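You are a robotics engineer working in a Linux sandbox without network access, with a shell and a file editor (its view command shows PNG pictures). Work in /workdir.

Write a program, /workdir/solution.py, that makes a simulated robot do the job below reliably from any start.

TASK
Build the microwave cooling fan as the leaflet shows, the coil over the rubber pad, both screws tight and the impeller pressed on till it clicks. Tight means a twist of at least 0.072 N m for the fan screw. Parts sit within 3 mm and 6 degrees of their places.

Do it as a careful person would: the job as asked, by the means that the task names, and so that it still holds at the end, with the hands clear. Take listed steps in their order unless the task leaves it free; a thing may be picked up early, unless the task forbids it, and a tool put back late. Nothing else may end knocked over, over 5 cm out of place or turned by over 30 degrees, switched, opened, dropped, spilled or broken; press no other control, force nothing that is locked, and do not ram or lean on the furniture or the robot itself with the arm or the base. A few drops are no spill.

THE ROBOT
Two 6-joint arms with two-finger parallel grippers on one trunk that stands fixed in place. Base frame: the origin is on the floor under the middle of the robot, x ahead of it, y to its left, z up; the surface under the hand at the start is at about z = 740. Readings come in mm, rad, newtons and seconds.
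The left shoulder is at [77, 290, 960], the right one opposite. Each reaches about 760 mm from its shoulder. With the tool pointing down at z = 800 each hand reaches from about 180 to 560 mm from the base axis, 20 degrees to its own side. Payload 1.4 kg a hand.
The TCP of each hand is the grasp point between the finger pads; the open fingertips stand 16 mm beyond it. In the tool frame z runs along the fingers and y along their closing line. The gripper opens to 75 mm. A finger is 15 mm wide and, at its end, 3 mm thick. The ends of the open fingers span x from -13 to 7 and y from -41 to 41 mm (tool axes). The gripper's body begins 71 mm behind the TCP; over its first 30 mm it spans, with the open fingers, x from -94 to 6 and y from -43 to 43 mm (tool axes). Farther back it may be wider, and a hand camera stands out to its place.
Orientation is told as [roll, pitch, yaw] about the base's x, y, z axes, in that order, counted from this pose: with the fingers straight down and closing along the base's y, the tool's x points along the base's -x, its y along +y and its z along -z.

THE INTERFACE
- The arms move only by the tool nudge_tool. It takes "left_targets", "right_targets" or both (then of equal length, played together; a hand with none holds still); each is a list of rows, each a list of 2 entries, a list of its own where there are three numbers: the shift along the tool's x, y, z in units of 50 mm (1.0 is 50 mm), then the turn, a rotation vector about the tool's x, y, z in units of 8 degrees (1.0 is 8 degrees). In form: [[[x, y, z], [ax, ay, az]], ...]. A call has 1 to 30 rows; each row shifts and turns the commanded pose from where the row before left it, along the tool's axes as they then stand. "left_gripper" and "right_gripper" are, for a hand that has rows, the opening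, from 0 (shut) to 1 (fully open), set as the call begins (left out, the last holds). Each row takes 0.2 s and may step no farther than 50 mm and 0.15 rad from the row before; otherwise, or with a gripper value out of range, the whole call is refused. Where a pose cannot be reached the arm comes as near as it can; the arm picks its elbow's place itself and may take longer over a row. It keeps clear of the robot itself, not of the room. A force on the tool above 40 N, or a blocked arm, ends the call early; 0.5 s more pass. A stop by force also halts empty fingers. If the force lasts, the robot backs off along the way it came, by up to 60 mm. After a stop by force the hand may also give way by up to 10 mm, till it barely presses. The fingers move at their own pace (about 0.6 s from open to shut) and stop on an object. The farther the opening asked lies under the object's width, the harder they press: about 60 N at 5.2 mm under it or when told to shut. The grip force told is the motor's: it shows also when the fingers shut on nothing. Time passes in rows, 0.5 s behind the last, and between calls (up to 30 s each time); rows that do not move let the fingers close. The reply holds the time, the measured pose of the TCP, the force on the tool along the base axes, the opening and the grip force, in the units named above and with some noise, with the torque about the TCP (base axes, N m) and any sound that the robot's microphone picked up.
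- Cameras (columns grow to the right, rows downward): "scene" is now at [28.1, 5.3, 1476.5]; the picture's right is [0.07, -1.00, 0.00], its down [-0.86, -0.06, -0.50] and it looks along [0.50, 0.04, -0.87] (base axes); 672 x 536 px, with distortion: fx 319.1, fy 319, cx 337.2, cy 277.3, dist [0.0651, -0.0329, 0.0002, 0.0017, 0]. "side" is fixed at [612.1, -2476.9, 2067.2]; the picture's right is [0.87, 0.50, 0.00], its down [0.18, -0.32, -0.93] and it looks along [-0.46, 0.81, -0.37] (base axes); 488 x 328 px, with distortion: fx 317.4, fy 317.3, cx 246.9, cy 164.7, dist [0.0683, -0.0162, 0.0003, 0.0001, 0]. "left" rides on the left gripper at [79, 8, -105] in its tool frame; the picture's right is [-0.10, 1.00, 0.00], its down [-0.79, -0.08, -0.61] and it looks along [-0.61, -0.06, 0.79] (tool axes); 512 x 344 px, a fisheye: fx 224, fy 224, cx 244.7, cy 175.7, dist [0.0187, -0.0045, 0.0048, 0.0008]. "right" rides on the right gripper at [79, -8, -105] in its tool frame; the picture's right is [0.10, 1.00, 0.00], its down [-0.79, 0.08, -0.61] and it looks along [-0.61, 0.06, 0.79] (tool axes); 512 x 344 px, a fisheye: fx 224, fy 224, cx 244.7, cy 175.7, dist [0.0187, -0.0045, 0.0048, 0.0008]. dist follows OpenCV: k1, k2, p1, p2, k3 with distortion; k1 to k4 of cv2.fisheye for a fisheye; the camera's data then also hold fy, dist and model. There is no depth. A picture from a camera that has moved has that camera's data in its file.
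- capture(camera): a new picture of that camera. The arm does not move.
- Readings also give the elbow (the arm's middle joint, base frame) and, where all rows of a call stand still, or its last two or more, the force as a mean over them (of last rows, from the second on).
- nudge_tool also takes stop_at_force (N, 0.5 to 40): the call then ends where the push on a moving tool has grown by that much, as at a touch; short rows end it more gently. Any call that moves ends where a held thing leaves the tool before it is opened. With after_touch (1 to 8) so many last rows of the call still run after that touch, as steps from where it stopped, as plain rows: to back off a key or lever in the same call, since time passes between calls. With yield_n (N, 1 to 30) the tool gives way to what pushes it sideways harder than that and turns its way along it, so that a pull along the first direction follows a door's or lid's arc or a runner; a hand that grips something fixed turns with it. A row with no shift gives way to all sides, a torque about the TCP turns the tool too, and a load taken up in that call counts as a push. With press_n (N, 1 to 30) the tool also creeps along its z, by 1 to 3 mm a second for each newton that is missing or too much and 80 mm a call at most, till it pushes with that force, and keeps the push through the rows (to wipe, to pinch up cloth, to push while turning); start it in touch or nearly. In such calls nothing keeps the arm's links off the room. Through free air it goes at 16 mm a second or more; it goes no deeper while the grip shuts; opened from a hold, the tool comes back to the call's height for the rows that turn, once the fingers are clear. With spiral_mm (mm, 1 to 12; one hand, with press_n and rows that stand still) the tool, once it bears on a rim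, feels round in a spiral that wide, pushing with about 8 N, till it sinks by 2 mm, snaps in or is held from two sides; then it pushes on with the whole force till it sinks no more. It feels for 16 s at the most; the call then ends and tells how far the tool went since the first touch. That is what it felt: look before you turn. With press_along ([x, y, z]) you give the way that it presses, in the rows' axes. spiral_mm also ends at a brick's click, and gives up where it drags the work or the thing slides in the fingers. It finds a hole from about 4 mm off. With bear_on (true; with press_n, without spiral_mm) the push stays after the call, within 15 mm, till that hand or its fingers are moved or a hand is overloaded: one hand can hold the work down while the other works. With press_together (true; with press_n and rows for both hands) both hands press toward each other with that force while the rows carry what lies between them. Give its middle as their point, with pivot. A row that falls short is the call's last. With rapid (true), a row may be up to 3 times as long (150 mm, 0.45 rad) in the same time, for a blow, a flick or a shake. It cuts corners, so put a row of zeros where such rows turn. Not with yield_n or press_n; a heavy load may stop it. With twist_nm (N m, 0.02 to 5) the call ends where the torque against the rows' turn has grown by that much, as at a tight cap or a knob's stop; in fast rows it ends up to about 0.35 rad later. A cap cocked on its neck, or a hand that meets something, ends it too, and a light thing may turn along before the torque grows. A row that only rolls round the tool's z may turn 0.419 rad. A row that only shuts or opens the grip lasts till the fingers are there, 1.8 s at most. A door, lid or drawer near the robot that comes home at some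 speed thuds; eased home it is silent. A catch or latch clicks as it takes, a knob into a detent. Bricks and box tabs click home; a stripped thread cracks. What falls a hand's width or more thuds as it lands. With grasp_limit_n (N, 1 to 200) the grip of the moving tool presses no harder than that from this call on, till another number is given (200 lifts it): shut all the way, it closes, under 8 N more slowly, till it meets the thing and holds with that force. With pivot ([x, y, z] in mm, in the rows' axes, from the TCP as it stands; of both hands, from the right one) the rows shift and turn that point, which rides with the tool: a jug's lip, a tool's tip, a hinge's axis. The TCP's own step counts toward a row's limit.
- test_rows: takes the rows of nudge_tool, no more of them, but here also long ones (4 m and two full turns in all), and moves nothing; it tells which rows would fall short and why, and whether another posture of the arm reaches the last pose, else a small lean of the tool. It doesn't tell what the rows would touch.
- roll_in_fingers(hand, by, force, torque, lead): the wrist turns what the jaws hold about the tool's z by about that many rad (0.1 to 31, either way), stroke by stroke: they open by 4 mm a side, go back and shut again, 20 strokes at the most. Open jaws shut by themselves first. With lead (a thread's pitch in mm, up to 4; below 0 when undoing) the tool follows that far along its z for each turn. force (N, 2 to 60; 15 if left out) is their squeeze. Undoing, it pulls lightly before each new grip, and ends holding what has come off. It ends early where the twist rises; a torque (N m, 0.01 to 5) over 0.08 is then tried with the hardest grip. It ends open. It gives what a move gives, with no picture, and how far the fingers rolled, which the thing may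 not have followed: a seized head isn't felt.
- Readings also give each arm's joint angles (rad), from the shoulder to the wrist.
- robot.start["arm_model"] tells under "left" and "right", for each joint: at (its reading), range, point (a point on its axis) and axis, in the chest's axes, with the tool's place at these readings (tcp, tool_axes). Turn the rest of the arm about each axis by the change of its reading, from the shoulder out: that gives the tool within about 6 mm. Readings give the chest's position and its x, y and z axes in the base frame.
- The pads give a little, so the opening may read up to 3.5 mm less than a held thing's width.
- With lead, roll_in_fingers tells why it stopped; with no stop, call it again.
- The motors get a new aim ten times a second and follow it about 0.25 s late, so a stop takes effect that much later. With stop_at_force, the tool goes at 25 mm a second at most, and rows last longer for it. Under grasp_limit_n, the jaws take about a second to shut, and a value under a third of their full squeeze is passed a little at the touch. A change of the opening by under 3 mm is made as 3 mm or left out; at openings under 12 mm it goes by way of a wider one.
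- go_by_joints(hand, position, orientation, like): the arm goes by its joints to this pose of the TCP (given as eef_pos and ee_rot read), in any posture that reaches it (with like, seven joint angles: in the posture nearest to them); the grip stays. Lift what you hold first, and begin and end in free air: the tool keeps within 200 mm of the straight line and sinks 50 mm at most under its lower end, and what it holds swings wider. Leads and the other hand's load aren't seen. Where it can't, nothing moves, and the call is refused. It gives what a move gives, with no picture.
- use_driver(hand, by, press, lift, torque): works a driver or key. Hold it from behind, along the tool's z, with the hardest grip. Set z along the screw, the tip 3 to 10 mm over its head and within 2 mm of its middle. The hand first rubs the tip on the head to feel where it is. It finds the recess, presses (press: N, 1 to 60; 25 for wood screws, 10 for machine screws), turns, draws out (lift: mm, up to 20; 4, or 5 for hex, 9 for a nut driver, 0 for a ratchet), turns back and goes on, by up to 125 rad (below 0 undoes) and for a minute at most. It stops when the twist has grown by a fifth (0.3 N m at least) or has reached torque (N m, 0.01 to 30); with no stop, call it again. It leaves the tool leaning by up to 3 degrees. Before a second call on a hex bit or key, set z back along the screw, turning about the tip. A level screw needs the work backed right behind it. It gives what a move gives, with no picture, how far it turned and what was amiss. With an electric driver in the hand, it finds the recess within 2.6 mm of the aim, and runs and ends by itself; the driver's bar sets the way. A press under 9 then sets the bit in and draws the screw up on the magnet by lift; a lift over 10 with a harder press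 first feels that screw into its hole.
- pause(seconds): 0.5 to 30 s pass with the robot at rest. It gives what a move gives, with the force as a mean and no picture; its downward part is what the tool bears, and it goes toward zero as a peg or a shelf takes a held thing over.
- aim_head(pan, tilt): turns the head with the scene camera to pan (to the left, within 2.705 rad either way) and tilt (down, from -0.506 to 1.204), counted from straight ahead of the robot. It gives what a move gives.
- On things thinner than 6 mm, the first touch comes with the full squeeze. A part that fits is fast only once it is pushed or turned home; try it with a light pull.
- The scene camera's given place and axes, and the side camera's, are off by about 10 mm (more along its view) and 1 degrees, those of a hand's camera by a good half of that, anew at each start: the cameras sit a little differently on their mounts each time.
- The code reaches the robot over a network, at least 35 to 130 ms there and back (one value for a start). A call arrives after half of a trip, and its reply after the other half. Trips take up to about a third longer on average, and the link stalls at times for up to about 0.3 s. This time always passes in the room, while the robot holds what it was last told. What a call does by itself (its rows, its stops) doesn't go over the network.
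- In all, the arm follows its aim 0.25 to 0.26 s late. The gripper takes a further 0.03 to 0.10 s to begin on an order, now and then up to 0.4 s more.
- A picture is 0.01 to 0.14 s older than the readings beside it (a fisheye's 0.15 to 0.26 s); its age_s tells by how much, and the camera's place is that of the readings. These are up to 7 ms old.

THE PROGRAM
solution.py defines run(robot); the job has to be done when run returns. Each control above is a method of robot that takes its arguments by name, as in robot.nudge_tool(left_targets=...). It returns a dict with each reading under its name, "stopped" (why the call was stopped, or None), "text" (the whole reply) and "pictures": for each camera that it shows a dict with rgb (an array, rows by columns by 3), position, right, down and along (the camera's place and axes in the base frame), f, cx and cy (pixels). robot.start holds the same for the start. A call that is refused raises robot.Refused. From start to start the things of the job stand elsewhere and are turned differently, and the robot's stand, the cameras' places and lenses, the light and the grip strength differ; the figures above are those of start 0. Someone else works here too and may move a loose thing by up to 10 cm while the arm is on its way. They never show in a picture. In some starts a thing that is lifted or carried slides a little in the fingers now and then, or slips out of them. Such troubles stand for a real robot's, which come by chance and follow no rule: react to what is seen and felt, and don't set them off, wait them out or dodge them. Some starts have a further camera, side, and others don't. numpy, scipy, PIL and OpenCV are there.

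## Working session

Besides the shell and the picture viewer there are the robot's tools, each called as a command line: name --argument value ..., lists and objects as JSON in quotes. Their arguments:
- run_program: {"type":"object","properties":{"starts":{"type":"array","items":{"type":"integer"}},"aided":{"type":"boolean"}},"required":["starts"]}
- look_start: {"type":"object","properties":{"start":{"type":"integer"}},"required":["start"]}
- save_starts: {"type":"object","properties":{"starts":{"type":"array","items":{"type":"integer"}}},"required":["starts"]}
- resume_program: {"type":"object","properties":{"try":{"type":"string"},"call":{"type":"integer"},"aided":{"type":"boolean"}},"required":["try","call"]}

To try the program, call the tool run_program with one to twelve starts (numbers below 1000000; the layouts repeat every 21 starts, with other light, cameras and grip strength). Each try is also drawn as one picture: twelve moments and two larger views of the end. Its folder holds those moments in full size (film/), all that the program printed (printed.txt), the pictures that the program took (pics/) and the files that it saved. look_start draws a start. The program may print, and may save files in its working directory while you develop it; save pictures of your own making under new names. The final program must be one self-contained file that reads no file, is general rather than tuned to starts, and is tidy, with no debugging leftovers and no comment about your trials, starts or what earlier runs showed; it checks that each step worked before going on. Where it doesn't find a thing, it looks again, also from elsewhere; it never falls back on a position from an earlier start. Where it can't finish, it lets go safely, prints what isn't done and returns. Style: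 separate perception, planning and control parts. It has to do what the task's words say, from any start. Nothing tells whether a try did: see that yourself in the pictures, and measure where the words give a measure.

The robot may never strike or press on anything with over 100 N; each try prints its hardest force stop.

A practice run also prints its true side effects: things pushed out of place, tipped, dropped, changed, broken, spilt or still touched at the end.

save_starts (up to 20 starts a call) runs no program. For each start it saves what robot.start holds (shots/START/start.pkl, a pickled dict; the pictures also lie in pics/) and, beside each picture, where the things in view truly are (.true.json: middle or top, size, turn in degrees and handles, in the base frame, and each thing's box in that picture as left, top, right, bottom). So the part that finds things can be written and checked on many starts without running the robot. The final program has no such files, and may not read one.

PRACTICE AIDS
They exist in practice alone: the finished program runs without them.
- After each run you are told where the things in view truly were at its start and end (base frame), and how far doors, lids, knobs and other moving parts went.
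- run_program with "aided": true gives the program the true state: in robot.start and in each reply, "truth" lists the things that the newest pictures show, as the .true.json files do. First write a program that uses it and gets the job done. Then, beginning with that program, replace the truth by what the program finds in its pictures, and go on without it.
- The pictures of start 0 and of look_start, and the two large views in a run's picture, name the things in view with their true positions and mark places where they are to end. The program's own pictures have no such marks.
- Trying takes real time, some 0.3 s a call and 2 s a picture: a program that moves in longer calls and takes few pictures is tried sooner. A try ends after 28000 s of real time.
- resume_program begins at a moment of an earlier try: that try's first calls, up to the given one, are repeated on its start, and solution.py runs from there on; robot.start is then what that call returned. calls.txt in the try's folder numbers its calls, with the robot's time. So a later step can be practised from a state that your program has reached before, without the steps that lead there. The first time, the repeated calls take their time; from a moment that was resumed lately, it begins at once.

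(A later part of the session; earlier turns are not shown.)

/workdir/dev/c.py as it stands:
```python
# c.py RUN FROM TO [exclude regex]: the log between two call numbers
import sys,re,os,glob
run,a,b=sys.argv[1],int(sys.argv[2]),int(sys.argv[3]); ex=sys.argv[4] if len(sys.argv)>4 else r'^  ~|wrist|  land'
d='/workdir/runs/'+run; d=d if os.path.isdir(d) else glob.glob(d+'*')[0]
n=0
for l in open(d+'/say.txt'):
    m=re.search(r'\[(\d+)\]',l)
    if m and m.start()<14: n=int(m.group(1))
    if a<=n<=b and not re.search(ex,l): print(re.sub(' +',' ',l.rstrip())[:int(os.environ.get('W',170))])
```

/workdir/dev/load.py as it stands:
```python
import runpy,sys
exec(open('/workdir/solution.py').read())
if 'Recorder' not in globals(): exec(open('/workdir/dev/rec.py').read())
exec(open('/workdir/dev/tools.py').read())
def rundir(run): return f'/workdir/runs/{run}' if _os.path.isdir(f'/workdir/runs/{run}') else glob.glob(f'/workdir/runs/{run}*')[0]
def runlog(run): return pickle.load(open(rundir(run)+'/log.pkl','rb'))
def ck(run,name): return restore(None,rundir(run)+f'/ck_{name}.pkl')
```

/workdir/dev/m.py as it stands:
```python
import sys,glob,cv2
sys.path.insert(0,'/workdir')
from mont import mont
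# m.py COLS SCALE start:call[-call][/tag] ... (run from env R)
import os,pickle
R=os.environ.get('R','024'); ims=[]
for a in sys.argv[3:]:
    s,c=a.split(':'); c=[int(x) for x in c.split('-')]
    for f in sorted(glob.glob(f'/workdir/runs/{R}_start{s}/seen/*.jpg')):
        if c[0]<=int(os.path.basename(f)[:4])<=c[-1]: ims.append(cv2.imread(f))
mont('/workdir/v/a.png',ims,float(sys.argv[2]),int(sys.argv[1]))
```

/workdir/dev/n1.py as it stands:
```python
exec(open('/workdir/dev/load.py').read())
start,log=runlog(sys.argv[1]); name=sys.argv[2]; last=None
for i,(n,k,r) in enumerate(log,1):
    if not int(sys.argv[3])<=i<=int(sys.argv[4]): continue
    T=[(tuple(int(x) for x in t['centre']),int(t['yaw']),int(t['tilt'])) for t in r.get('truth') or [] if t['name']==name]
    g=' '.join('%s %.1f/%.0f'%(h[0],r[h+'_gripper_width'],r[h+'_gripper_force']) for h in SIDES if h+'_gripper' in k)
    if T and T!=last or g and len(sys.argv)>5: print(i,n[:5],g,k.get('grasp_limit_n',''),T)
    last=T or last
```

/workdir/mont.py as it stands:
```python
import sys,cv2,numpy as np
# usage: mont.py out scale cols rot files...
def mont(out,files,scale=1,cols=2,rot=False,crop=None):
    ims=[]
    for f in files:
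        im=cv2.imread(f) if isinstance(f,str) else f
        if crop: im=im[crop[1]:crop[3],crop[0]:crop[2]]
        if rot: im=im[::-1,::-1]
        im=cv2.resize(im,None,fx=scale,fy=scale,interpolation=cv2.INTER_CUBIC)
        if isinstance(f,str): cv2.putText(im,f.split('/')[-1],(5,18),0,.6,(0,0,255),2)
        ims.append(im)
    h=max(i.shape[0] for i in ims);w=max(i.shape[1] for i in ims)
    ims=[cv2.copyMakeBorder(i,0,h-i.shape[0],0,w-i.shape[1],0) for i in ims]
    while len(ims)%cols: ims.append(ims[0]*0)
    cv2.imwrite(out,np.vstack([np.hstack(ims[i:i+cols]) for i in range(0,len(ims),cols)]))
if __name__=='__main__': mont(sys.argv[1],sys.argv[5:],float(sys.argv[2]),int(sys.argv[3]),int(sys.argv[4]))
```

```bash
cd /workdir; cat src/80_handle.py
```

```text
# ======================================================================
# Control: handling the parts
# ======================================================================

GAP = 5.0


def hover(crew, grasp):
    """Brings the fingers over a thing. Returns whether it lies as planned for."""
    arm, thing, planned = grasp.arm, grasp.thing, grasp.thing.frame
    crew.approach(arm, raised(arm.calibration, grasp.tool, PICK_HOVER), grasp.opening)
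    if not crew.bench.follow(thing, arm.photograph(), (9, 24)):
        raise Gone(thing)
    change = to_twist(inverse(planned) @ thing.frame)
    return norm(change[3:]) < 0.2 and norm(change[:3]) < 13


def drag(bench, grasp, goal):
    """Sets the shut fingers down behind a thing, and pulls it along the table to the goal."""
    arm, thing, tip = grasp.arm, grasp.thing, Hand.TIP * UP
    pull = (goal - thing.frame)[:3, 3] * (1, 1, 0)
    arm.land(arm.hover_for(grasp.tool, 14), tolerance=5)
    arm.dip(tip, apply(grasp.tool, tip)[2], 6.0)
    arm.ease()
    arm.glide(moved(arm.tool, pull), speed=40, free=False)
    thing.frame = moved(thing.frame, 0.9 * pull)
    arm.ease()
    arm.rise(PICK_HOVER)
    if not bench.follow(thing, arm.photograph(), (9, 24)):
        raise Gone(thing)


def haul(bench, grasp, goal):
    """Draws the base over the table by the post under the fingers."""
    arm, base = grasp.arm, bench.base
    take_hold(bench, grasp, 3.2)
    start = arm.tool
    bench.vacated.append(Thing(BASE, base.frame))
    try:
        arm.tow((goal - base.frame)[:3, 3] * (1, 1, 0))
    finally:
        arm.release(grasp.opening)
        base.frame = moved(base.frame, (arm.tool - start)[:3, 3] * (1, 1, 0))
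    arm.rise(PICK_HOVER)
    post = shift(*grasp.grip.point)
    if bench.sight_base(arm.photograph(), turns=post @ turn(2, np.linspace(-0.8, 0.8, 41)) @ inverse(post)) is None:
        raise Gone(base)


def take_hold(bench, grasp, tolerance):
    """Shuts the fingers on the thing under them, once they stand this near (mm) to the planned grip. Returns the load."""
    arm, thing, height = grasp.arm, grasp.thing, grasp.thing.frame[2, 3]
    for attempt in range(3):
        in_hand = close_in(bench, grasp, felt=attempt > 0 and grasp.on_table)
        error = apply(in_hand, grasp.grip.point) - apply(grasp.in_hand, grasp.grip.point)
        say('   ', now(), 'in hand error', error) #DBG
        is_near = norm(error * (1, 0.6, 0.6)) < tolerance + 0.8 * attempt
        if is_near:
            break
        arm.rise(16)
    thing.frame = moved(thing.frame, (height - thing.frame[2, 3]) * UP)
    if not is_near:
        raise Failed(f"the fingers do not come down round the {thing.part.name}")
    for squeeze in thing.part.squeezes:
        arm.grip(0, grasp_limit_n=squeeze)
        if arm.opening > grasp.span + 4:
            arm.ease()
            arm.grip(0)
    load = Load(thing.part, grasp.grip, grasp.grip.squared(in_hand), thing.frame)
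    say('   ', now(), 'closed %.1f %.1f N'%(arm.opening, arm.squeeze), load.in_hand[:3,3]) #DBG
    if not load.least_opening < arm.opening < grasp.grip.width + 1.5 + 12 * bool(grasp.askew):
        raise Failed(f"the fingers did not get hold of the {thing.part.name}")
    return load


def pick(bench, grasp, tolerance):
    """Takes up the thing under the fingers."""
    arm, thing, load = grasp.arm, grasp.thing, take_hold(bench, grasp, tolerance)
    bench.remove(thing)
    arm.take(load)
    arm.rise(PICK_HOVER - 6)
    say('   ', now(), 'lifted %.1f %.1f N'%(arm.opening, arm.squeeze), screws(arm.robot, 752)) #DBG
    if thing.part is SCREW:
        load.settle_screw(arm.photograph())


def close_in(bench, grasp, felt):
    """Brings the open fingers down round a thing. Returns its pose in the tool's frame.

    Once the table has been felt beside the thing, a picture from above would add nothing.
    """
    arm, thing = grasp.arm, grasp.thing
    arm.land(arm.hover_for(grasp.tool, GAP * grasp.on_table))
    if not felt:
        bench.follow(thing, arm.photograph())
    if arm.trim(grasp.tool, Hand.PAD, 1.0, level=not grasp.on_table) > 4 or not grasp.on_table:
        return inverse(arm.tool) @ thing.frame
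    arm.dip(Hand.PAD, apply(grasp.tool, Hand.PAD)[2], 9.0)
    picture = arm.photograph()
    above = arm.lowest - Hand.lowest(grasp.tool, arm.opening)
    say('   ', now(), 'contact above %.1f'%above) #DBG
    if abs(above) < 6:
        lesson = np.clip(0.65 * above, -2, 2)
        thing.frame = moved(along_ray(thing.frame, picture.camera[:3, 3], above), -lesson * UP)
        arm.calibration.lower(lesson)
    bench.follow(thing, picture)
    return inverse(arm.tool) @ thing.frame


def set_down(crew, arm, frame):
    """Puts the load on the table in this pose."""
    load = arm.load
    crew.approach(arm, moved(frame @ inverse(load.in_hand), PLACE_HOVER * UP))
    load.resight(arm.photograph())
    arm.glide(moved(frame @ inverse(load.in_hand), 1.0 * UP), speed=60, press=6.0)
    thing = load.at(arm.tool)
    thing.frame = moved(frame, (thing.frame - frame)[:3, 3] * (1, 1, 0))
    arm.release(arm.opening + 18)
    crew.bench.loose.append(thing)
    arm.rise(PICK_HOVER)


class Fitting:
    """Brings the load of an arm onto its guide, and down to its seat."""

    PRESS = 13.0
    # A picture tells distance poorly, so later tries aim this far beyond the guide or short of it.
    PROBES = (0.0, 0.0, 1.3, -1.3, 2.4, -2.4, 0.0)

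    def __init__(self, crew, arm, slot, goal):
        self.crew, self.bench, self.arm, self.slot, self.load = crew, crew.bench, arm, slot, arm.load
        self.base = self.bench.base.frame
        self.turned = (inverse(self.base) @ goal)[:3, :3]
        self.stage = slot

    def tool_for(self, point):
        """The hand's pose that has the part's origin at this point of the base's frame."""
        return self.base @ pose(self.turned, point) @ inverse(self.load.in_hand)

    @property
    def place(self):
        """Where the part's origin is in the base's frame."""
        return (inverse(self.base) @ self.arm.tool @ self.load.in_hand)[:3, 3]

    @property
    def depth(self):
        return self.stage.entry - self.place[2]

    @property
    def aside(self):
        """How far the part is off its guide's axis."""
        return (self.place - self.bench.entry(self.stage)) * (1, 1, 0)

    def look(self, first=False):
        picture = self.arm.photograph()
        self.load.resight(picture)
        held = self.load.at(picture.tool)
        self.base = self.bench.sight_base(picture, held, None if first else self.base)
        if self.base is None:
            raise Gone(self.bench.base)
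        for thing in self.bench.built.values():
            if thing.part is self.stage.guide:
                self.bench.sight_built(picture, self.base, thing, held)
        say('   ', now(), 'look: off entry', self.place-self.bench.entry(self.stage), 'turn', (rotation_vector((inverse(self.base)@held.frame)[:3,:3]@self.turned.T)*1e3).round(), 'open %.1f'%self.arm.opening, screws(self.arm.robot)) #DBG
        return picture

    def line_of_sight(self, picture):
        """From the camera to the part, in the base's frame."""
        return unit(self.place - apply(inverse(self.base), picture.camera[:3, 3]))

    def come_over(self):
        """Brings the part over the assembly."""
        self.crew.approach(self.arm, self.tool_for(self.bench.entry(self.slot) * (1, 1, 0) + (self.bench.top + PLACE_HOVER) * UP))
        self.look(first=True)

    def line_up(self, probe):
        """Brings the part just over its guide, as exactly as may be. Returns the hand's pose when the two meet."""
        arm, is_free = self.arm, self.stage is self.slot
        for attempt in range(3 if is_free else 1):
            if attempt:
                arm.rise(10)
            entry = self.bench.entry(self.stage)
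            over = [self.tool_for(entry * (1, 1, 0) + (self.place[2] - 10) * UP)] * bool(self.depth < -32)
            move = arm.land if is_free else partial(arm.glide, free=False)
            move(*over, arm.hover_for(self.tool_for(entry), GAP), speed=60)
            beyond = unit(self.line_of_sight(self.look()) * (1, 1, 0))
            goal = self.tool_for(self.bench.entry(self.stage) + probe * beyond)
            miss = arm.trim(goal, self.load.in_hand[:3, 3], 0.35, span=POST_X * self.slot.part.keyed)
            say('   ', now(), 'trim miss %.2f probe %.1f'%(miss, probe)) #DBG
            if miss < 1.5:
                break
        return goal

    def touch_down(self, goal, sunk):
        """Lowers the part onto its guide, and rubs it about unless it sinks this deep."""
        arm, origin = self.arm, self.load.in_hand[:3, 3]
        arm.dip(origin, apply(goal, origin)[2], self.PRESS)
        say('   ', now(), 'dip depth %.1f'%self.depth, self.aside[:2]) #DBG
        if self.depth < sunk:
            arm.rub()
            say('   ', now(), 'rub depth %.1f'%self.depth, self.aside[:2]) #DBG
        if 1.5 < self.depth < sunk:
            arm.dip(origin, apply(arm.tool, origin)[2], self.PRESS)
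            arm.rub()
            say('   ', now(), 'rub again depth %.1f'%self.depth, self.aside[:2]) #DBG

    def learn_from_touch(self, picture):
        """The part rests on its guide, so an error in height tells that it is nearer or farther than thought."""
        ray = self.line_of_sight(picture)
        rise = min(self.depth, self.depth / 2) * ray[2] ** 2 / (ray[2] ** 2 + 0.12)
        most = 1.2 * abs(ray[2]) / max(norm(ray[:2]), 0.1)
        held = along_ray(self.load.at(self.arm.tool).frame, picture.camera[:3, 3], np.clip(rise, -most, most))
        self.load.in_hand = inverse(self.arm.tool) @ held

    def engage(self, stage):
        """Feels for a guide, again and again till the part sinks onto it."""
        self.stage, part, (resting, sunk) = stage, stage.part, stage.depths
        for probe in self.PROBES:
            self.touch_down(self.line_up(probe), sunk)
            picture = self.look()
            centred = norm(self.aside) < (3.5 if part in (GROMMET, SCREW) else 5.5)
            if self.depth > sunk and centred and (part is not IMPELLER or self.press_home()):
                return
            if abs(self.depth) < resting:
                self.learn_from_touch(picture)
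            elif 0 < self.depth < sunk and sunk > 4.7:
                sunk -= 0.6
            self.arm.rise(13 + max(self.depth, 0))
        raise Failed(f"the {part.name} does not go onto the {stage.guide.name}")

    def press_home(self):
        """Pushes ever harder while the part stays on its guide. Returns whether it has clicked."""
        arm, start = self.arm, self.aside
        arm.heard = ""
        with contextlib.suppress(Stopped):
            for force in (10, 17, 21, 24, 27, 30):
                arm.push(force)
                say('   ', now(), 'push', force, self.place-self.slot.frame[:3,3], (rotation_vector((inverse(self.base)@self.load.at(arm.tool).frame)[:3,:3]@self.turned.T)*1e3).round(), arm.reply[arm.side+'_ft_force']) #DBG
                if arm.has_heard_click or norm(self.aside - start) > 7 or self.place[2] < self.slot.seat - 12:
                    break
        arm.ease(5)
        return arm.has_heard_click

    def seat(self):
        """Slides the part down its guide, shaking it free where it sticks. Returns whether it is home or will drop there."""
        arm, slot = self.arm, self.slot
        if slot.part in (SCREW, IMPELLER):
            return True
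        arm.glide(self.tool_for(slot.frame[:3, 3] + self.aside - np.clip(self.aside, -1, 1) + UP), speed=50, press=7.0)
        for attempt in range(4):
            say('   ', now(), 'seat', self.place-slot.frame[:3,3], arm.reply[arm.side+'_ft_force']) #DBG
            if self.place[2] < slot.seat + (2.0 if slot.part is BLUE_BRIDGE else 4.0):
                return True
            arm.rub(3.0 + attempt)
            arm.push(6.0 if slot.part is BLUE_BRIDGE else 6.0 + 3 * attempt)
        arm.ease()
        self.look()
        return self.place[2] < slot.seat + (10.0 if slot.part in (GROMMET, SPACER, COLLAR) else 3.3)

    def let_go(self):
        arm, slot = self.arm, self.slot
        say('   ', now(), 'let go at', self.place-slot.frame[:3,3]) #DBG
        self.bench.built[slot] = Thing(slot.part, slot.frame @ pose(self.turned if slot.part is IMPELLER else None))
        arm.release(self.load.grip.width + RELEASE_ROOM)
        arm.rise(max(TABLE_Z + self.bench.top + 12 - arm.lowest, 25))

    def run(self):
        """A part that leaves the fingers when it is on its guide may have dropped home, which a look will tell."""
        slot = self.slot
        self.come_over()
        try:
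            for stage in filter(None, (slot, slot.then)):
                self.engage(stage)
            if not self.seat():
                raise Failed(f"the {slot.part.name} does not go home")
        except Slipped:
            say('   ', now(), 'SLIPPED ON GUIDE', self.place) #DBG
            if self.place[2] > slot.entry or slot.part is IMPELLER and not self.arm.has_heard_click:
                raise
        self.let_go()
        self.crew.confirm_built(slot)
```

```bash
cd /workdir; sed -n 1,60p runs/031_start366/say.txt | cut -c1-220; python dev/n1.py 031_start366 'rubber grommet' 0 130 1 | cut -c1-200 | head -50
```

```text
CHECKPOINT 0 call 70 t 144.9 cpu 25
missing []
[70] PLAN drag screw right cost -0.3 [638.73 -30.3  743.58] tilt 0.65
  ~ [72] resight screw q0.71 n0 d [-6.1  3.9  0. ] [  0   0 614]
[72] PLAN drag screw right cost -0.3 [637.23 -28.8  743.58] tilt 0.65
  ~ [74] resight screw q0.62 n0 d [-0.8  1.5  0. ] [0 0 0]
     land [75] [-0.55  0.87  2.64] bend 0.86
  ~ [81] resight screw q-0.03 n0 d [-4.  -0.2  0. ] [   0    0 1914]
  ~ [81] resight screw q0.56 n0 d [16.3 14.   0. ] [   0    0 -352]
[81] PLAN drag screw right cost -0.4 [614.   -30.87 743.58] tilt 0.60
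  ~ [83] resight screw q0.62 n0 d [-3.2  3.1  0. ] [ 0  0 90]
     land [84] [-0.62 -0.44 -2.12] bend 0.98
  ~ [90] resight screw q-0.11 n0 d [-2.3 -2.7  0. ] [   0    0 2049]
  ~ [90] resight screw q0.66 n0 d [17.8 11.   0. ] [0 0 0]
[90] PLAN drag screw right cost -0.4 [595.69 -37.62 743.58] tilt 0.45
  ~ [93] resight screw q0.72 n0 d [ 1.2 -2.   0. ] [0 0 0]
     land [94] [-3.18 -1.36 -4.68] bend 0.84
     land [96] [-0.47 -0.08 -0.23] bend 0.82
  ~ [102] resight screw q-0.04 n0 d [ 3.1 -5.8  0. ] [    0     0 -3097]
  ~ [102] resight screw q0.64 n0 d [17.3  2.8  0. ] [    0     0 -1661]
[102] PLAN drag screw right cost -0.5 [572.95 -40.63 743.58] tilt 0.45
  ~ [104] resight screw q0.68 n0 d [-0.9 -4.5  0. ] [   0    0 -217]
[104] PLAN drag screw right cost -0.5 [573.2  -43.63 743.58] tilt 0.45
  ~ [106] resight screw q0.65 n0 d [-0.8  4.1  0. ] [ 0  0 90]
     land [107] [-1.04 -0.3   0.08] bend 1.02
  ~ [113] resight screw q-0.07 n0 d [11.4 16.7  0. ] [  0   0 965]
  ~ [113] resight screw q0.65 n0 d [ 3.1 12.5  0. ] [    0     0 -1878]
   truth: base [459.0, 21.0, 776.0] -86.0 0
CHECKPOINT g call 113 t 244.0 cpu 42
[113] PLAN grommet left  cost 0.4 [321.05 390.14 745.85] tilt 0.00 0.00 J6 1.6 -1.5 bend 2.09 1.12 grip 18 askew -0.00
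  ~ [116] resight grommet q0.85 n86 d [3.  0.9 0.1] [0 0 0] colour 0.61
     land [117] [-1.4  -0.46  1.25] bend 2.08
  ~ [118] resight grommet q0.26 n80 d [-2.9 -0.1 -0. ] [0 0 0] colour 0.00
     wrist [119] left [ 0.  0. 61.] short [0.  0.  8.3] lead [ 1. -0. 13.] creep [ 0.  -1.4  0.9] rest [0. 0. 0.]
    [121] contact above 1.1
  ~ [121] resight grommet q0.26 n70 d [-3.7 -4.3  0. ] [0 0 0] colour 0.00
    [121] in hand error [ 0.64 -1.43  0.02]
    [122] closed 8.9 11.9 N [ 0.65 -0.   16.29]
    [123] lifted 8.9 11.9 N 
  ~ [125] held grommet q0.24 n36 d [-0.1 -0.  -0.4] [0 0 0]  [ 0.58 -0.   15.89]
  ~ [125] base q0.69 n309 d [ 1.  -0.7 -0.7] [4 6 1]
    [125] look: off entry [-0.21 -1.97 22.08] turn [ 5. -7.  0.] open 8.9 
     land [126] [-1.4  -0.17  2.09] bend 1.00
  ~ [127] held grommet q0.17 n36 d [-0.   0.  -0.1] [0 0 0]  [ 0.55  0.01 15.75]
  ~ [127] base q0.68 n282 d [-0.2  0.2 -0.7] [3 5 1]
    [127] look: off entry [ 0.91 -0.19  7.11] turn [ 7. -7. -0.] open 8.9 
     wrist [128] left [  0.  -4. -40.] short [-0.  -1.6  1.7] lead [ 1. 19. 19.] creep [ 0.8 -0.6 -0.7] rest [-0.  1. -1.]
    [128] trim miss 0.36 probe 0.0
    [129] dip depth -0.8 [1.4  0.09]
    [130] rub depth -0.4 [1.7  0.52]
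  ~ [131] held grommet q0.10 n36 d [ 0. -0.  0.] [0 0 0]  [ 0.56  0.01 15.79]
  ~ [131] base q0.67 n279 d [ 0.6 -1.2 -1.2] [ 3  3 -1]
    [131] look: off entry [0.49 0.15 0.85] turn [-8.  4. 52.] open 8.9 
     land [133] [ 1.03 -0.39  1.21] bend 0.99
  ~ [134] held grommet q0.19 n32 d [-0.  -0.  -0.2] [0 0 0]  [ 0.08 -0.03 16.29]
  ~ [134] base q0.69 n282 d [-1.5 -0.  -0.6] [4 9 1]
    [134] look: off entry [1.15 3.12 5.7 ] turn [ 17. -11.  -1.] open 8.9 
     wrist [135] left [ 0.  5. 31.] short [0.  2.  2.7] lead [ 1. 18. 19.] creep [-0.9  0.1 -0.3] rest [-1.  2. -0.]
     wrist [136] left [ 0.  2. 18.] short [-0.   4.   3.9] lead [ 1. 19. 20.] creep [-0.7 -0.5  0.5] rest [0. 2. 0.]
     wrist [137] left [0. 3. 0.] short [ 0.   0.4 -0. ] lead [ 1. 20.  3.] creep [ 1.8 -0.1  0.1] rest [ 1.  2. -0.]
1 go_by   [((490, 129, 745), 171, 0), ((337, 379, 745), -160, 0)]
2 nudge l 74.9/0  [((490, 129, 745), 171, 0), ((337, 379, 745), -160, 0)]
4 nudge l 35.0/0  [((490, 129, 745), 171, 0), ((337, 379, 745), -160, 0)]
7 nudge r 74.9/0  [((490, 129, 745), 171, 0), ((337, 379, 745), -160, 0)]
9 nudge r 35.0/0  [((490, 129, 745), 171, 0), ((337, 379, 745), -160, 0)]
11 nudge l 74.9/0  [((490, 129, 745), 171, 0), ((337, 379, 745), -160, 0)]
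13 nudge l 74.9/0  [((490, 129, 745), 171, 0), ((337, 379, 745), -160, 0)]
15 nudge l 74.9/0  [((490, 129, 745), 171, 0), ((337, 379, 745), -160, 0)]
16 captu   [((337, 379, 745), -160, 0)]
17 nudge l 74.9/0  [((337, 379, 745), -160, 0)]
18 captu   [((490, 129, 745), 171, 0), ((337, 379, 745), -160, 0)]
19 nudge l 74.9/0  [((490, 129, 745), 171, 0), ((337, 379, 745), -160, 0)]
21 nudge l 74.9/0  [((490, 129, 745), 171, 0), ((337, 379, 745), -160, 0)]
22 captu   [((337, 379, 745), -160, 0)]
23 nudge l 74.9/0  [((337, 379, 745), -160, 0)]
24 captu   [((490, 129, 745), 171, 0), ((337, 379, 745), -160, 0)]
25 nudge r 74.9/0  [((490, 129, 745), 171, 0), ((337, 379, 745), -160, 0)]
27 nudge r 74.9/0  [((490, 129, 745), 171, 0), ((337, 379, 745), -160, 0)]
29 nudge r 74.9/0  [((490, 129, 745), 171, 0), ((337, 379, 745), -160, 0)]
31 nudge r 74.9/0  [((490, 129, 745), 171, 0), ((337, 379, 745), -160, 0)]
33 nudge r 74.9/0  [((490, 129, 745), 171, 0), ((337, 379, 745), -160, 0)]
35 nudge r 74.9/0  [((490, 129, 745), 171, 0), ((337, 379, 745), -160, 0)]
37 nudge r 74.9/0  [((490, 129, 745), 171, 0), ((337, 379, 745), -160, 0)]
39 nudge l 74.9/0  [((490, 129, 745), 171, 0), ((337, 379, 745), -160, 0)]
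40 captu   [((490, 129, 745), 171, 0)]
41 nudge l 74.9/0  [((490, 129, 745), 171, 0)]
42 nudge l 74.9/0  [((490, 129, 745), 171, 0)]
43 captu   [((490, 129, 745), 171, 0), ((337, 379, 745), -160, 0)]
44 nudge l 74.9/0  [((490, 129, 745), 171, 0), ((337, 379, 745), -160, 0)]
45 captu   [((490, 129, 745), 171, 0)]
46 nudge l 74.9/0  [((490, 129, 745), 171, 0)]
47 captu   [((490, 129, 745), 171, 0), ((337, 379, 745), -160, 0)]
48 nudge l 74.9/0  [((490, 129, 745), 171, 0), ((337, 379, 745), -160, 0)]
50 nudge l 74.9/0  []
52 nudge l 74.9/0  []
55 nudge r 74.9/0  [((490, 129, 745), 171, 0), ((337, 379, 745), -160, 0)]
56 nudge r 74.9/0  [((490, 129, 745), 171, 0), ((337, 379, 745), -160, 0)]
58 nudge r 74.9/0  [((490, 129, 745), 171, 0), ((337, 379, 745), -160, 0)]
59 nudge r 74.9/0  [((490, 129, 745), 171, 0), ((337, 379, 745), -160, 0)]
61 nudge r 74.9/0  [((490, 129, 745), 171, 0), ((337, 379, 745), -160, 0)]
63 nudge r 74.9/0  [((490, 129, 745), 171, 0), ((337, 379, 745), -160, 0)]
65 nudge r 74.9/0  [((490, 129, 745), 171, 0), ((337, 379, 745), -160, 0)]
67 nudge r 74.9/0  [((490, 129, 745), 171, 0), ((337, 379, 745), -160, 0)]
69 nudge r 74.9/0  [((490, 129, 745), 171, 0), ((337, 379, 745), -160, 0)]
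71 nudge r 0.0/46  [((490, 129, 745), 171, 0), ((337, 379, 745), -160, 0)]
73 nudge r 0.0/46  [((490, 129, 745), 171, 0), ((337, 379, 745), -160, 0)]
82 nudge r 0.0/46  [((490, 129, 745), 171, 0), ((337, 379, 745), -160, 0)]
91 nudge r 0.0/46  [((490, 129, 745), 171, 0), ((337, 379, 745), -160, 0)]
92 nudge r 0.0/46  [((490, 129, 745), 171, 0), ((337, 379, 745), -160, 0)]
103 nudge r 0.0/46  [((490, 129, 745), 171, 0), ((337, 379, 745), -160, 0)]
```

```bash
cd /workdir; cat src/90_job.py src/70_scout.py
```

```text
# ======================================================================
# The job
# ======================================================================

def survey(crew):
    crew.wake()
    crew.glance()
    crew.tour()


def draw_near(crew):
    """Brings the base nearer, as far as that is of use and the way is free."""
    transfer = plan_haul(crew.arms, crew.bench)
    if transfer: say(now(), 'PLAN haul', transfer.grasp.arm.side, 'cost %.1f'%transfer.cost, (transfer.goal-crew.bench.base.frame)[:2,3], 'tilt %.2f'%(np.pi-lean(transfer.grasp.tool))) #DBG
    if transfer and hover(crew, transfer.grasp):
        haul(crew.bench, transfer.grasp, transfer.goal)


def gather(crew):
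    """Brings the small parts within easy reach."""
    for _ in range(6):
        transfer = plan_gathering(crew.arms, crew.bench)
        if transfer is None:
            return
        say(now(), 'PLAN drag', transfer.grasp.thing.part.name, transfer.grasp.arm.side, 'cost %.1f'%transfer.cost, transfer.grasp.thing.middle, 'tilt %.2f'%(np.pi-lean(transfer.grasp.tool))) #DBG
        if hover(crew, transfer.grasp):
            drag(crew.bench, transfer.grasp, transfer.goal)


def fetch(crew, slot):
    """Gets a part for this slot into a hand. Returns the arm and the pose in which the part is to end."""
    bench, detours, surprises = crew.bench, 0, []
    for _ in range(8):
        if not any(thing.part is slot.part for thing in bench.loose):
            crew.seek(slot.part)
        transfer = plan_fetch(crew.arms, bench, slot, detours)
        if transfer is None:
            raise Failed(f"no {slot.part.name} lies within reach")
        grasp = transfer.grasp
        say(now(), 'PLAN', slot.part.name, grasp.arm.side, 'relay '+grasp.thing.part.name if transfer.relay else '', 'cost %.1f'%transfer.cost, grasp.thing.middle, 'tilt %.2f %.2f'%(np.pi-lean(grasp.tool), np.pi-lean(transfer.goal@inverse(grasp.held))), 'J6 %.1f %.1f'%tuple(grasp.arm.calibration.joints(np.array([grasp.tool,transfer.goal@inverse(grasp.held)]))[0][:,5]), 'bend %.2f %.2f'%(grasp.bend,grasp.arm.kinematics.bend(grasp.arm.calibration.joints(transfer.goal@inverse(grasp.held))[0])), 'grip', grasp.grip and grasp.grip.width, 'askew %.2f'%grasp.askew) #DBG
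        if not hover(crew, grasp):
            surprises.append(grasp.thing)
            if surprises.count(grasp.thing) > 2:
                raise Gone(grasp.thing)
            continue
        if grasp.grip is None:
            drag(bench, grasp, transfer.goal)
            continue
        pick(bench, grasp, 3.2 if transfer.relay and grasp.thing.part is not SCREW else 2.0)
        if not transfer.relay:
            return grasp.arm, (plan_fitting([present_grasp(grasp.arm)], slot, bench, bench.relief()) or transfer).goal
        set_down(crew, grasp.arm, transfer.goal)
        detours += grasp.thing.part is slot.part
    raise Failed(f"the {slot.part.name} could not be taken up")


def fill(crew, slot):
    if slot not in crew.bench.built:
        arm, goal = fetch(crew, slot)
        Fitting(crew, arm, slot, goal).run()


def tighten(crew, slot):
    fill(crew, slot)
    Screwing(crew, slot).run()


def list_steps():
    """The leaflet's steps with their wording. The screws are tightened once both stand in their holes."""
    steps = [(f"fit the {slot.part.name}", fill, slot) for slot in LEAFLET]
    screws = [slot for slot in LEAFLET if slot.part is SCREW]
    after = LEAFLET.index(screws[-1]) + 1
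    return steps[:after] + [("tighten a screw", tighten, slot) for slot in screws] + steps[after:]


def get_clear(crew):
    """Lifts the working hand, with its load, off whatever it is at."""
    arm = crew.working
    if arm.load:
        arm.ease()
    else:
        arm.release(arm.opening + RELEASE_ROOM)
    points = Hand.finger_points(round(arm.opening)) if arm.load is None else arm.load.points
    points = apply(arm.tool, points)
    below = max(crew.bench.relief().widened(12.0)[BENCH.cells(points)].max(), TABLE_Z)
    arm.rise(np.clip(below + 20 - points[:, 2].min(), 15, 130), speed=60)


def recover(crew, trouble):
    """After a mishap: gets the hand clear and empty, and finds again what is no longer where it was."""
    arm, bench, lost = crew.working, crew.bench, None
    if arm:
        if arm.load and (isinstance(trouble, Slipped) or arm.opening < arm.load.least_opening):
            lost = arm.load.at(arm.tool)
            arm.release(lost.part.grips[0].width + RELEASE_ROOM)
        arm.mishaps.append(arm.joints)
        get_clear(crew)
    if isinstance(trouble, Gone) and trouble.thing is bench.base:
        crew.seek_base()
    elif isinstance(trouble, Gone):
        lost = trouble.thing
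        bench.remove(lost)
    for arm in crew.arms:
        if arm.load:
            set_down(crew, arm, plan_parking(arm, bench))
    if lost:
        crew.seek(lost.part, lost.middle)


def persist(crew, step, *arguments, attempts=12):
    """Does a step, starting it anew after each mishap."""
    trouble = None
    for _ in range(attempts):
        try:
            if trouble:
                recover(crew, trouble)
            return step(crew, *arguments)
        except Failed as failure:
            print(f"Trouble: {failure}.")
            say(now(), 'TROUBLE', failure); report(crew.arms[0].robot) #DBG
            trouble = failure
    raise trouble


def stand_down(crew):
    """Puts down whatever is still held, and brings the hands to the robot's sides."""
    try:
        if crew.working:
            get_clear(crew)
        for arm in crew.arms:
            if arm.load:
                set_down(crew, arm, plan_parking(arm, crew.bench))
        crew.withdraw()
    except Failed as failure:
        print(f"The hands could not be withdrawn: {failure}.")


def prepare(crew, step):
    """Does a step that merely makes the work easier."""
    try:
        persist(crew, step, attempts=3)
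    except Failed as trouble:
        recover(crew, trouble)


def run(robot):
    crew, steps = Crew(robot), list_steps()
    try:
        survey(crew)
        prepare(crew, draw_near)
        prepare(crew, gather)
        while steps:
            persist(crew, *steps[0][1:])
            steps.pop(0)
            if all(slot.seat < STATOR_TOP for slot in crew.bench.built):
                prepare(crew, draw_near)
        print("The fan is built.")
    except Failed as failure:
        print(f"Given up, as {failure}. Not done: {'; '.join(wording for wording, *_ in steps)}.")
    stand_down(crew)


# ======================================================================
# Control: moving about and looking round
# ======================================================================

class Crew:
    """The two arms at the bench. One works while the other waits at its side."""

    # Poses of the left hand (x, y, yaw, pitch), high and near the robot; the right hand's are mirrored.
    WAITING = (255, 470, 0.5, 0.0)
    FIRST_VIEWS = ((300, 400, 0, -0.55), (320, 270, -0.5, -0.35), (290, 240, 0, 0.1), (330, 110, 0, -0.55),
                   (300, 40, -0.9, 0), (275, 300, 0, -0.1), WAITING)
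    HEIGHT = 950.0

    def __init__(self, robot):
        self.arms = [Arm(robot, side) for side in SIDES]
        self.bench = Bench()
        self.pictures = []
        self.working = None

    def posture(self, arm, x, y, yaw, pitch):
        side = np.sign(arm.kinematics.root[1])
        return arm.calibration.joints(tool_pose((x, side * y, self.HEIGHT), side * yaw, pitch))[0]

    def travel(self, arm, joints, opening=None):
        """Brings an arm to a posture, over all that stands on the bench."""
        if self.working not in (None, arm):
            self.withdraw()
        self.working = arm
        arm.resynchronise()
        widest = max(opening or 0, arm.opening)
        arm.follow(plan_transit(arm.calibration, self.bench.relief(), arm.joints, joints, widest, arm.load), opening=opening)

    def approach(self, arm, tool, opening=None):
        joints, margin = arm.calibration.joints(tool)
        if margin < 0.01:
            raise Failed(f"the {arm.side} arm does not reach there")
        self.travel(arm, joints, opening)

    def withdraw(self):
        if self.working:
            self.travel(self.working, self.posture(self.working, *self.WAITING))
            self.working = None

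    def view(self, arm, target, distance, earlier=()):
        """A picture of a place, in a list; the list is empty if this arm cannot look there."""
        postures = np.array([picture.joints for picture in earlier if picture.arm is arm])
        joints = plan_view(arm, target, self.bench.relief(), distance, postures)
        if joints is None:
            return []
        self.travel(arm, joints, None if arm.load else Hand.FULL_OPENING)
        return [arm.photograph()]

    def views(self, target, distances):
        """Pictures of a place from several sides, by the working arm unless it is loaded or does not reach."""
        pictures = []
        for arm in sorted(self.arms, key=lambda arm: (arm.load is not None, arm is not self.working)):
            for distance in distances[len(pictures):]:
                pictures += self.view(arm, target, distance, pictures)
        return pictures

    def wake(self):
        """Brings both arms to their sides, and finds how their cameras sit."""
        for arm in self.arms:
            arm.resynchronise()
            arm.follow(joint_line(arm.joints, self.posture(arm, *self.WAITING)), opening=Hand.FULL_OPENING)
            wide = arm.photograph()
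            arm.grip(35)
            arm.calibration.find_mount([wide, arm.photograph()])

    def glance(self):
        """Finds the base and the leaflet from near the robot, before any hand goes out over the bench."""
        for arm in self.arms:
            pictures = []
            for view in self.FIRST_VIEWS:
                arm.follow(joint_line(arm.joints, self.posture(arm, *view)), opening=Hand.FULL_OPENING)
                pictures.append(arm.photograph())
            arm.calibration.find_tint(pictures)
            self.pictures += pictures
        calibrate(self.bench.find_base(self.pictures))
        self.bench.refine(self.pictures, 16)
        self.bench.clutter, self.bench.bare = map_clutter(self.pictures, self.bench.things)
        self.bench.clutter[self.bench.clutter > TABLE_Z + 25] += 55

    def tour(self):
        """Looks at the base from many postures, which calibrates the arms, and over the whole bench."""
        for arm in self.arms:
            pictures = []
            for distance in (290, 330, 270, 310):
                pictures += self.view(arm, self.bench.base.middle, distance, pictures)
            self.pictures += pictures
            self.bench.refine(self.pictures, 8)
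            for _ in range(3):
                self.pictures += self.view(arm, least_seen(arm, self.bench, self.pictures), 290)
        self.bench.refine(self.pictures, 8)
        self.bench.survey(self.pictures)
        self.bench.refine(self.pictures, 2)
        self.bench.clutter, self.bench.bare = map_clutter(self.pictures, self.bench.things)

    def seek(self, part, near=None):
        """Looks for a missing part: round a place, then in the first pictures, then afresh all over the bench."""
        bench, wanted = self.bench, self.bench.missing(part)
        misleading = [thing for thing in bench.vacated if thing.part is part and bench.times_vacated(thing) > 1]
        if near is not None:
            bench.find(part, self.views(np.r_[near[:2], TABLE_Z], (280, 250)), Chart.around(near, 140), ignored=misleading)
        if bench.missing(part) == wanted:
            bench.find(part, self.pictures, ignored=bench.vacated)
        if bench.missing(part) == wanted:
            pictures = []
            for arm in sorted(self.arms, key=lambda arm: arm is not self.working):
                for _ in range(5):
                    pictures += self.view(arm, least_seen(arm, bench, pictures), 270)
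            bench.find(part, pictures, ignored=misleading)
            if misleading and bench.missing(part) == wanted:
                bench.find(part, pictures)

    def seek_base(self):
        """Makes sure of the base's place, and looks for it anew if it has been moved."""
        pictures = self.views(self.bench.base.middle, (300, 330, 280))
        if all(self.bench.sight_base(picture) is None for picture in pictures):
            self.bench.find_base(pictures)

    def confirm_built(self, slot):
        """Makes sure that a part is in its slot, looking from other sides where it does not show."""
        bench = self.bench
        shown = [bench.shows_built(self.working.photograph(), slot)]
        if not any(shown):
            shown += [bench.shows_built(picture, slot) for picture in self.views((bench.base.frame @ slot.frame)[:3, 3], (230, 260))]
        if not any(shown) and shown.count(False) > 1:
            raise Failed(f"the {bench.built.pop(slot).part.name} is not in its place")
```

```bash
cd /workdir; python dev/n1.py 031_start366 'rubber grommet' 110 128 1 | cut -c1-200 | head -50; W=170 python dev/c.py 031_start366 113 124; rm -f v/a.png; R=031 python dev/m.py 3 1 366:116-127
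```

```text
110 nudge   [((490, 129, 745), 171, 0), ((337, 379, 745), -160, 0)]
115 nudge l 28.1/0  [((490, 129, 745), 171, 0), ((337, 379, 745), -160, 0)]
116 captu   [((337, 379, 745), -160, 0)]
117 nudge   [((347, 381, 749), -79, 90)]
120 nudge   [((346, 381, 749), -84, 90)]
122 nudge l 8.9/12 10 [((339, 380, 750), -81, 90)]
123 nudge   [((340, 380, 776), -82, 90)]
124 nudge   [((453, 43, 840), 62, 90)]
126 nudge   [((454, 42, 825), 63, 90)]
128 nudge   [((456, 42, 825), 65, 90)]
 truth: base [459.0, 21.0, 776.0] -86.0 0
CHECKPOINT g call 113 t 244.0 cpu 42
[113] PLAN grommet left cost 0.4 [321.05 390.14 745.85] tilt 0.00 0.00 J6 1.6 -1.5 bend 2.09 1.12 grip 18 askew -0.00
 [121] contact above 1.1
 [121] in hand error [ 0.64 -1.43 0.02]
 [122] closed 8.9 11.9 N [ 0.65 -0. 16.29]
 [123] lifted 8.9 11.9 N
```

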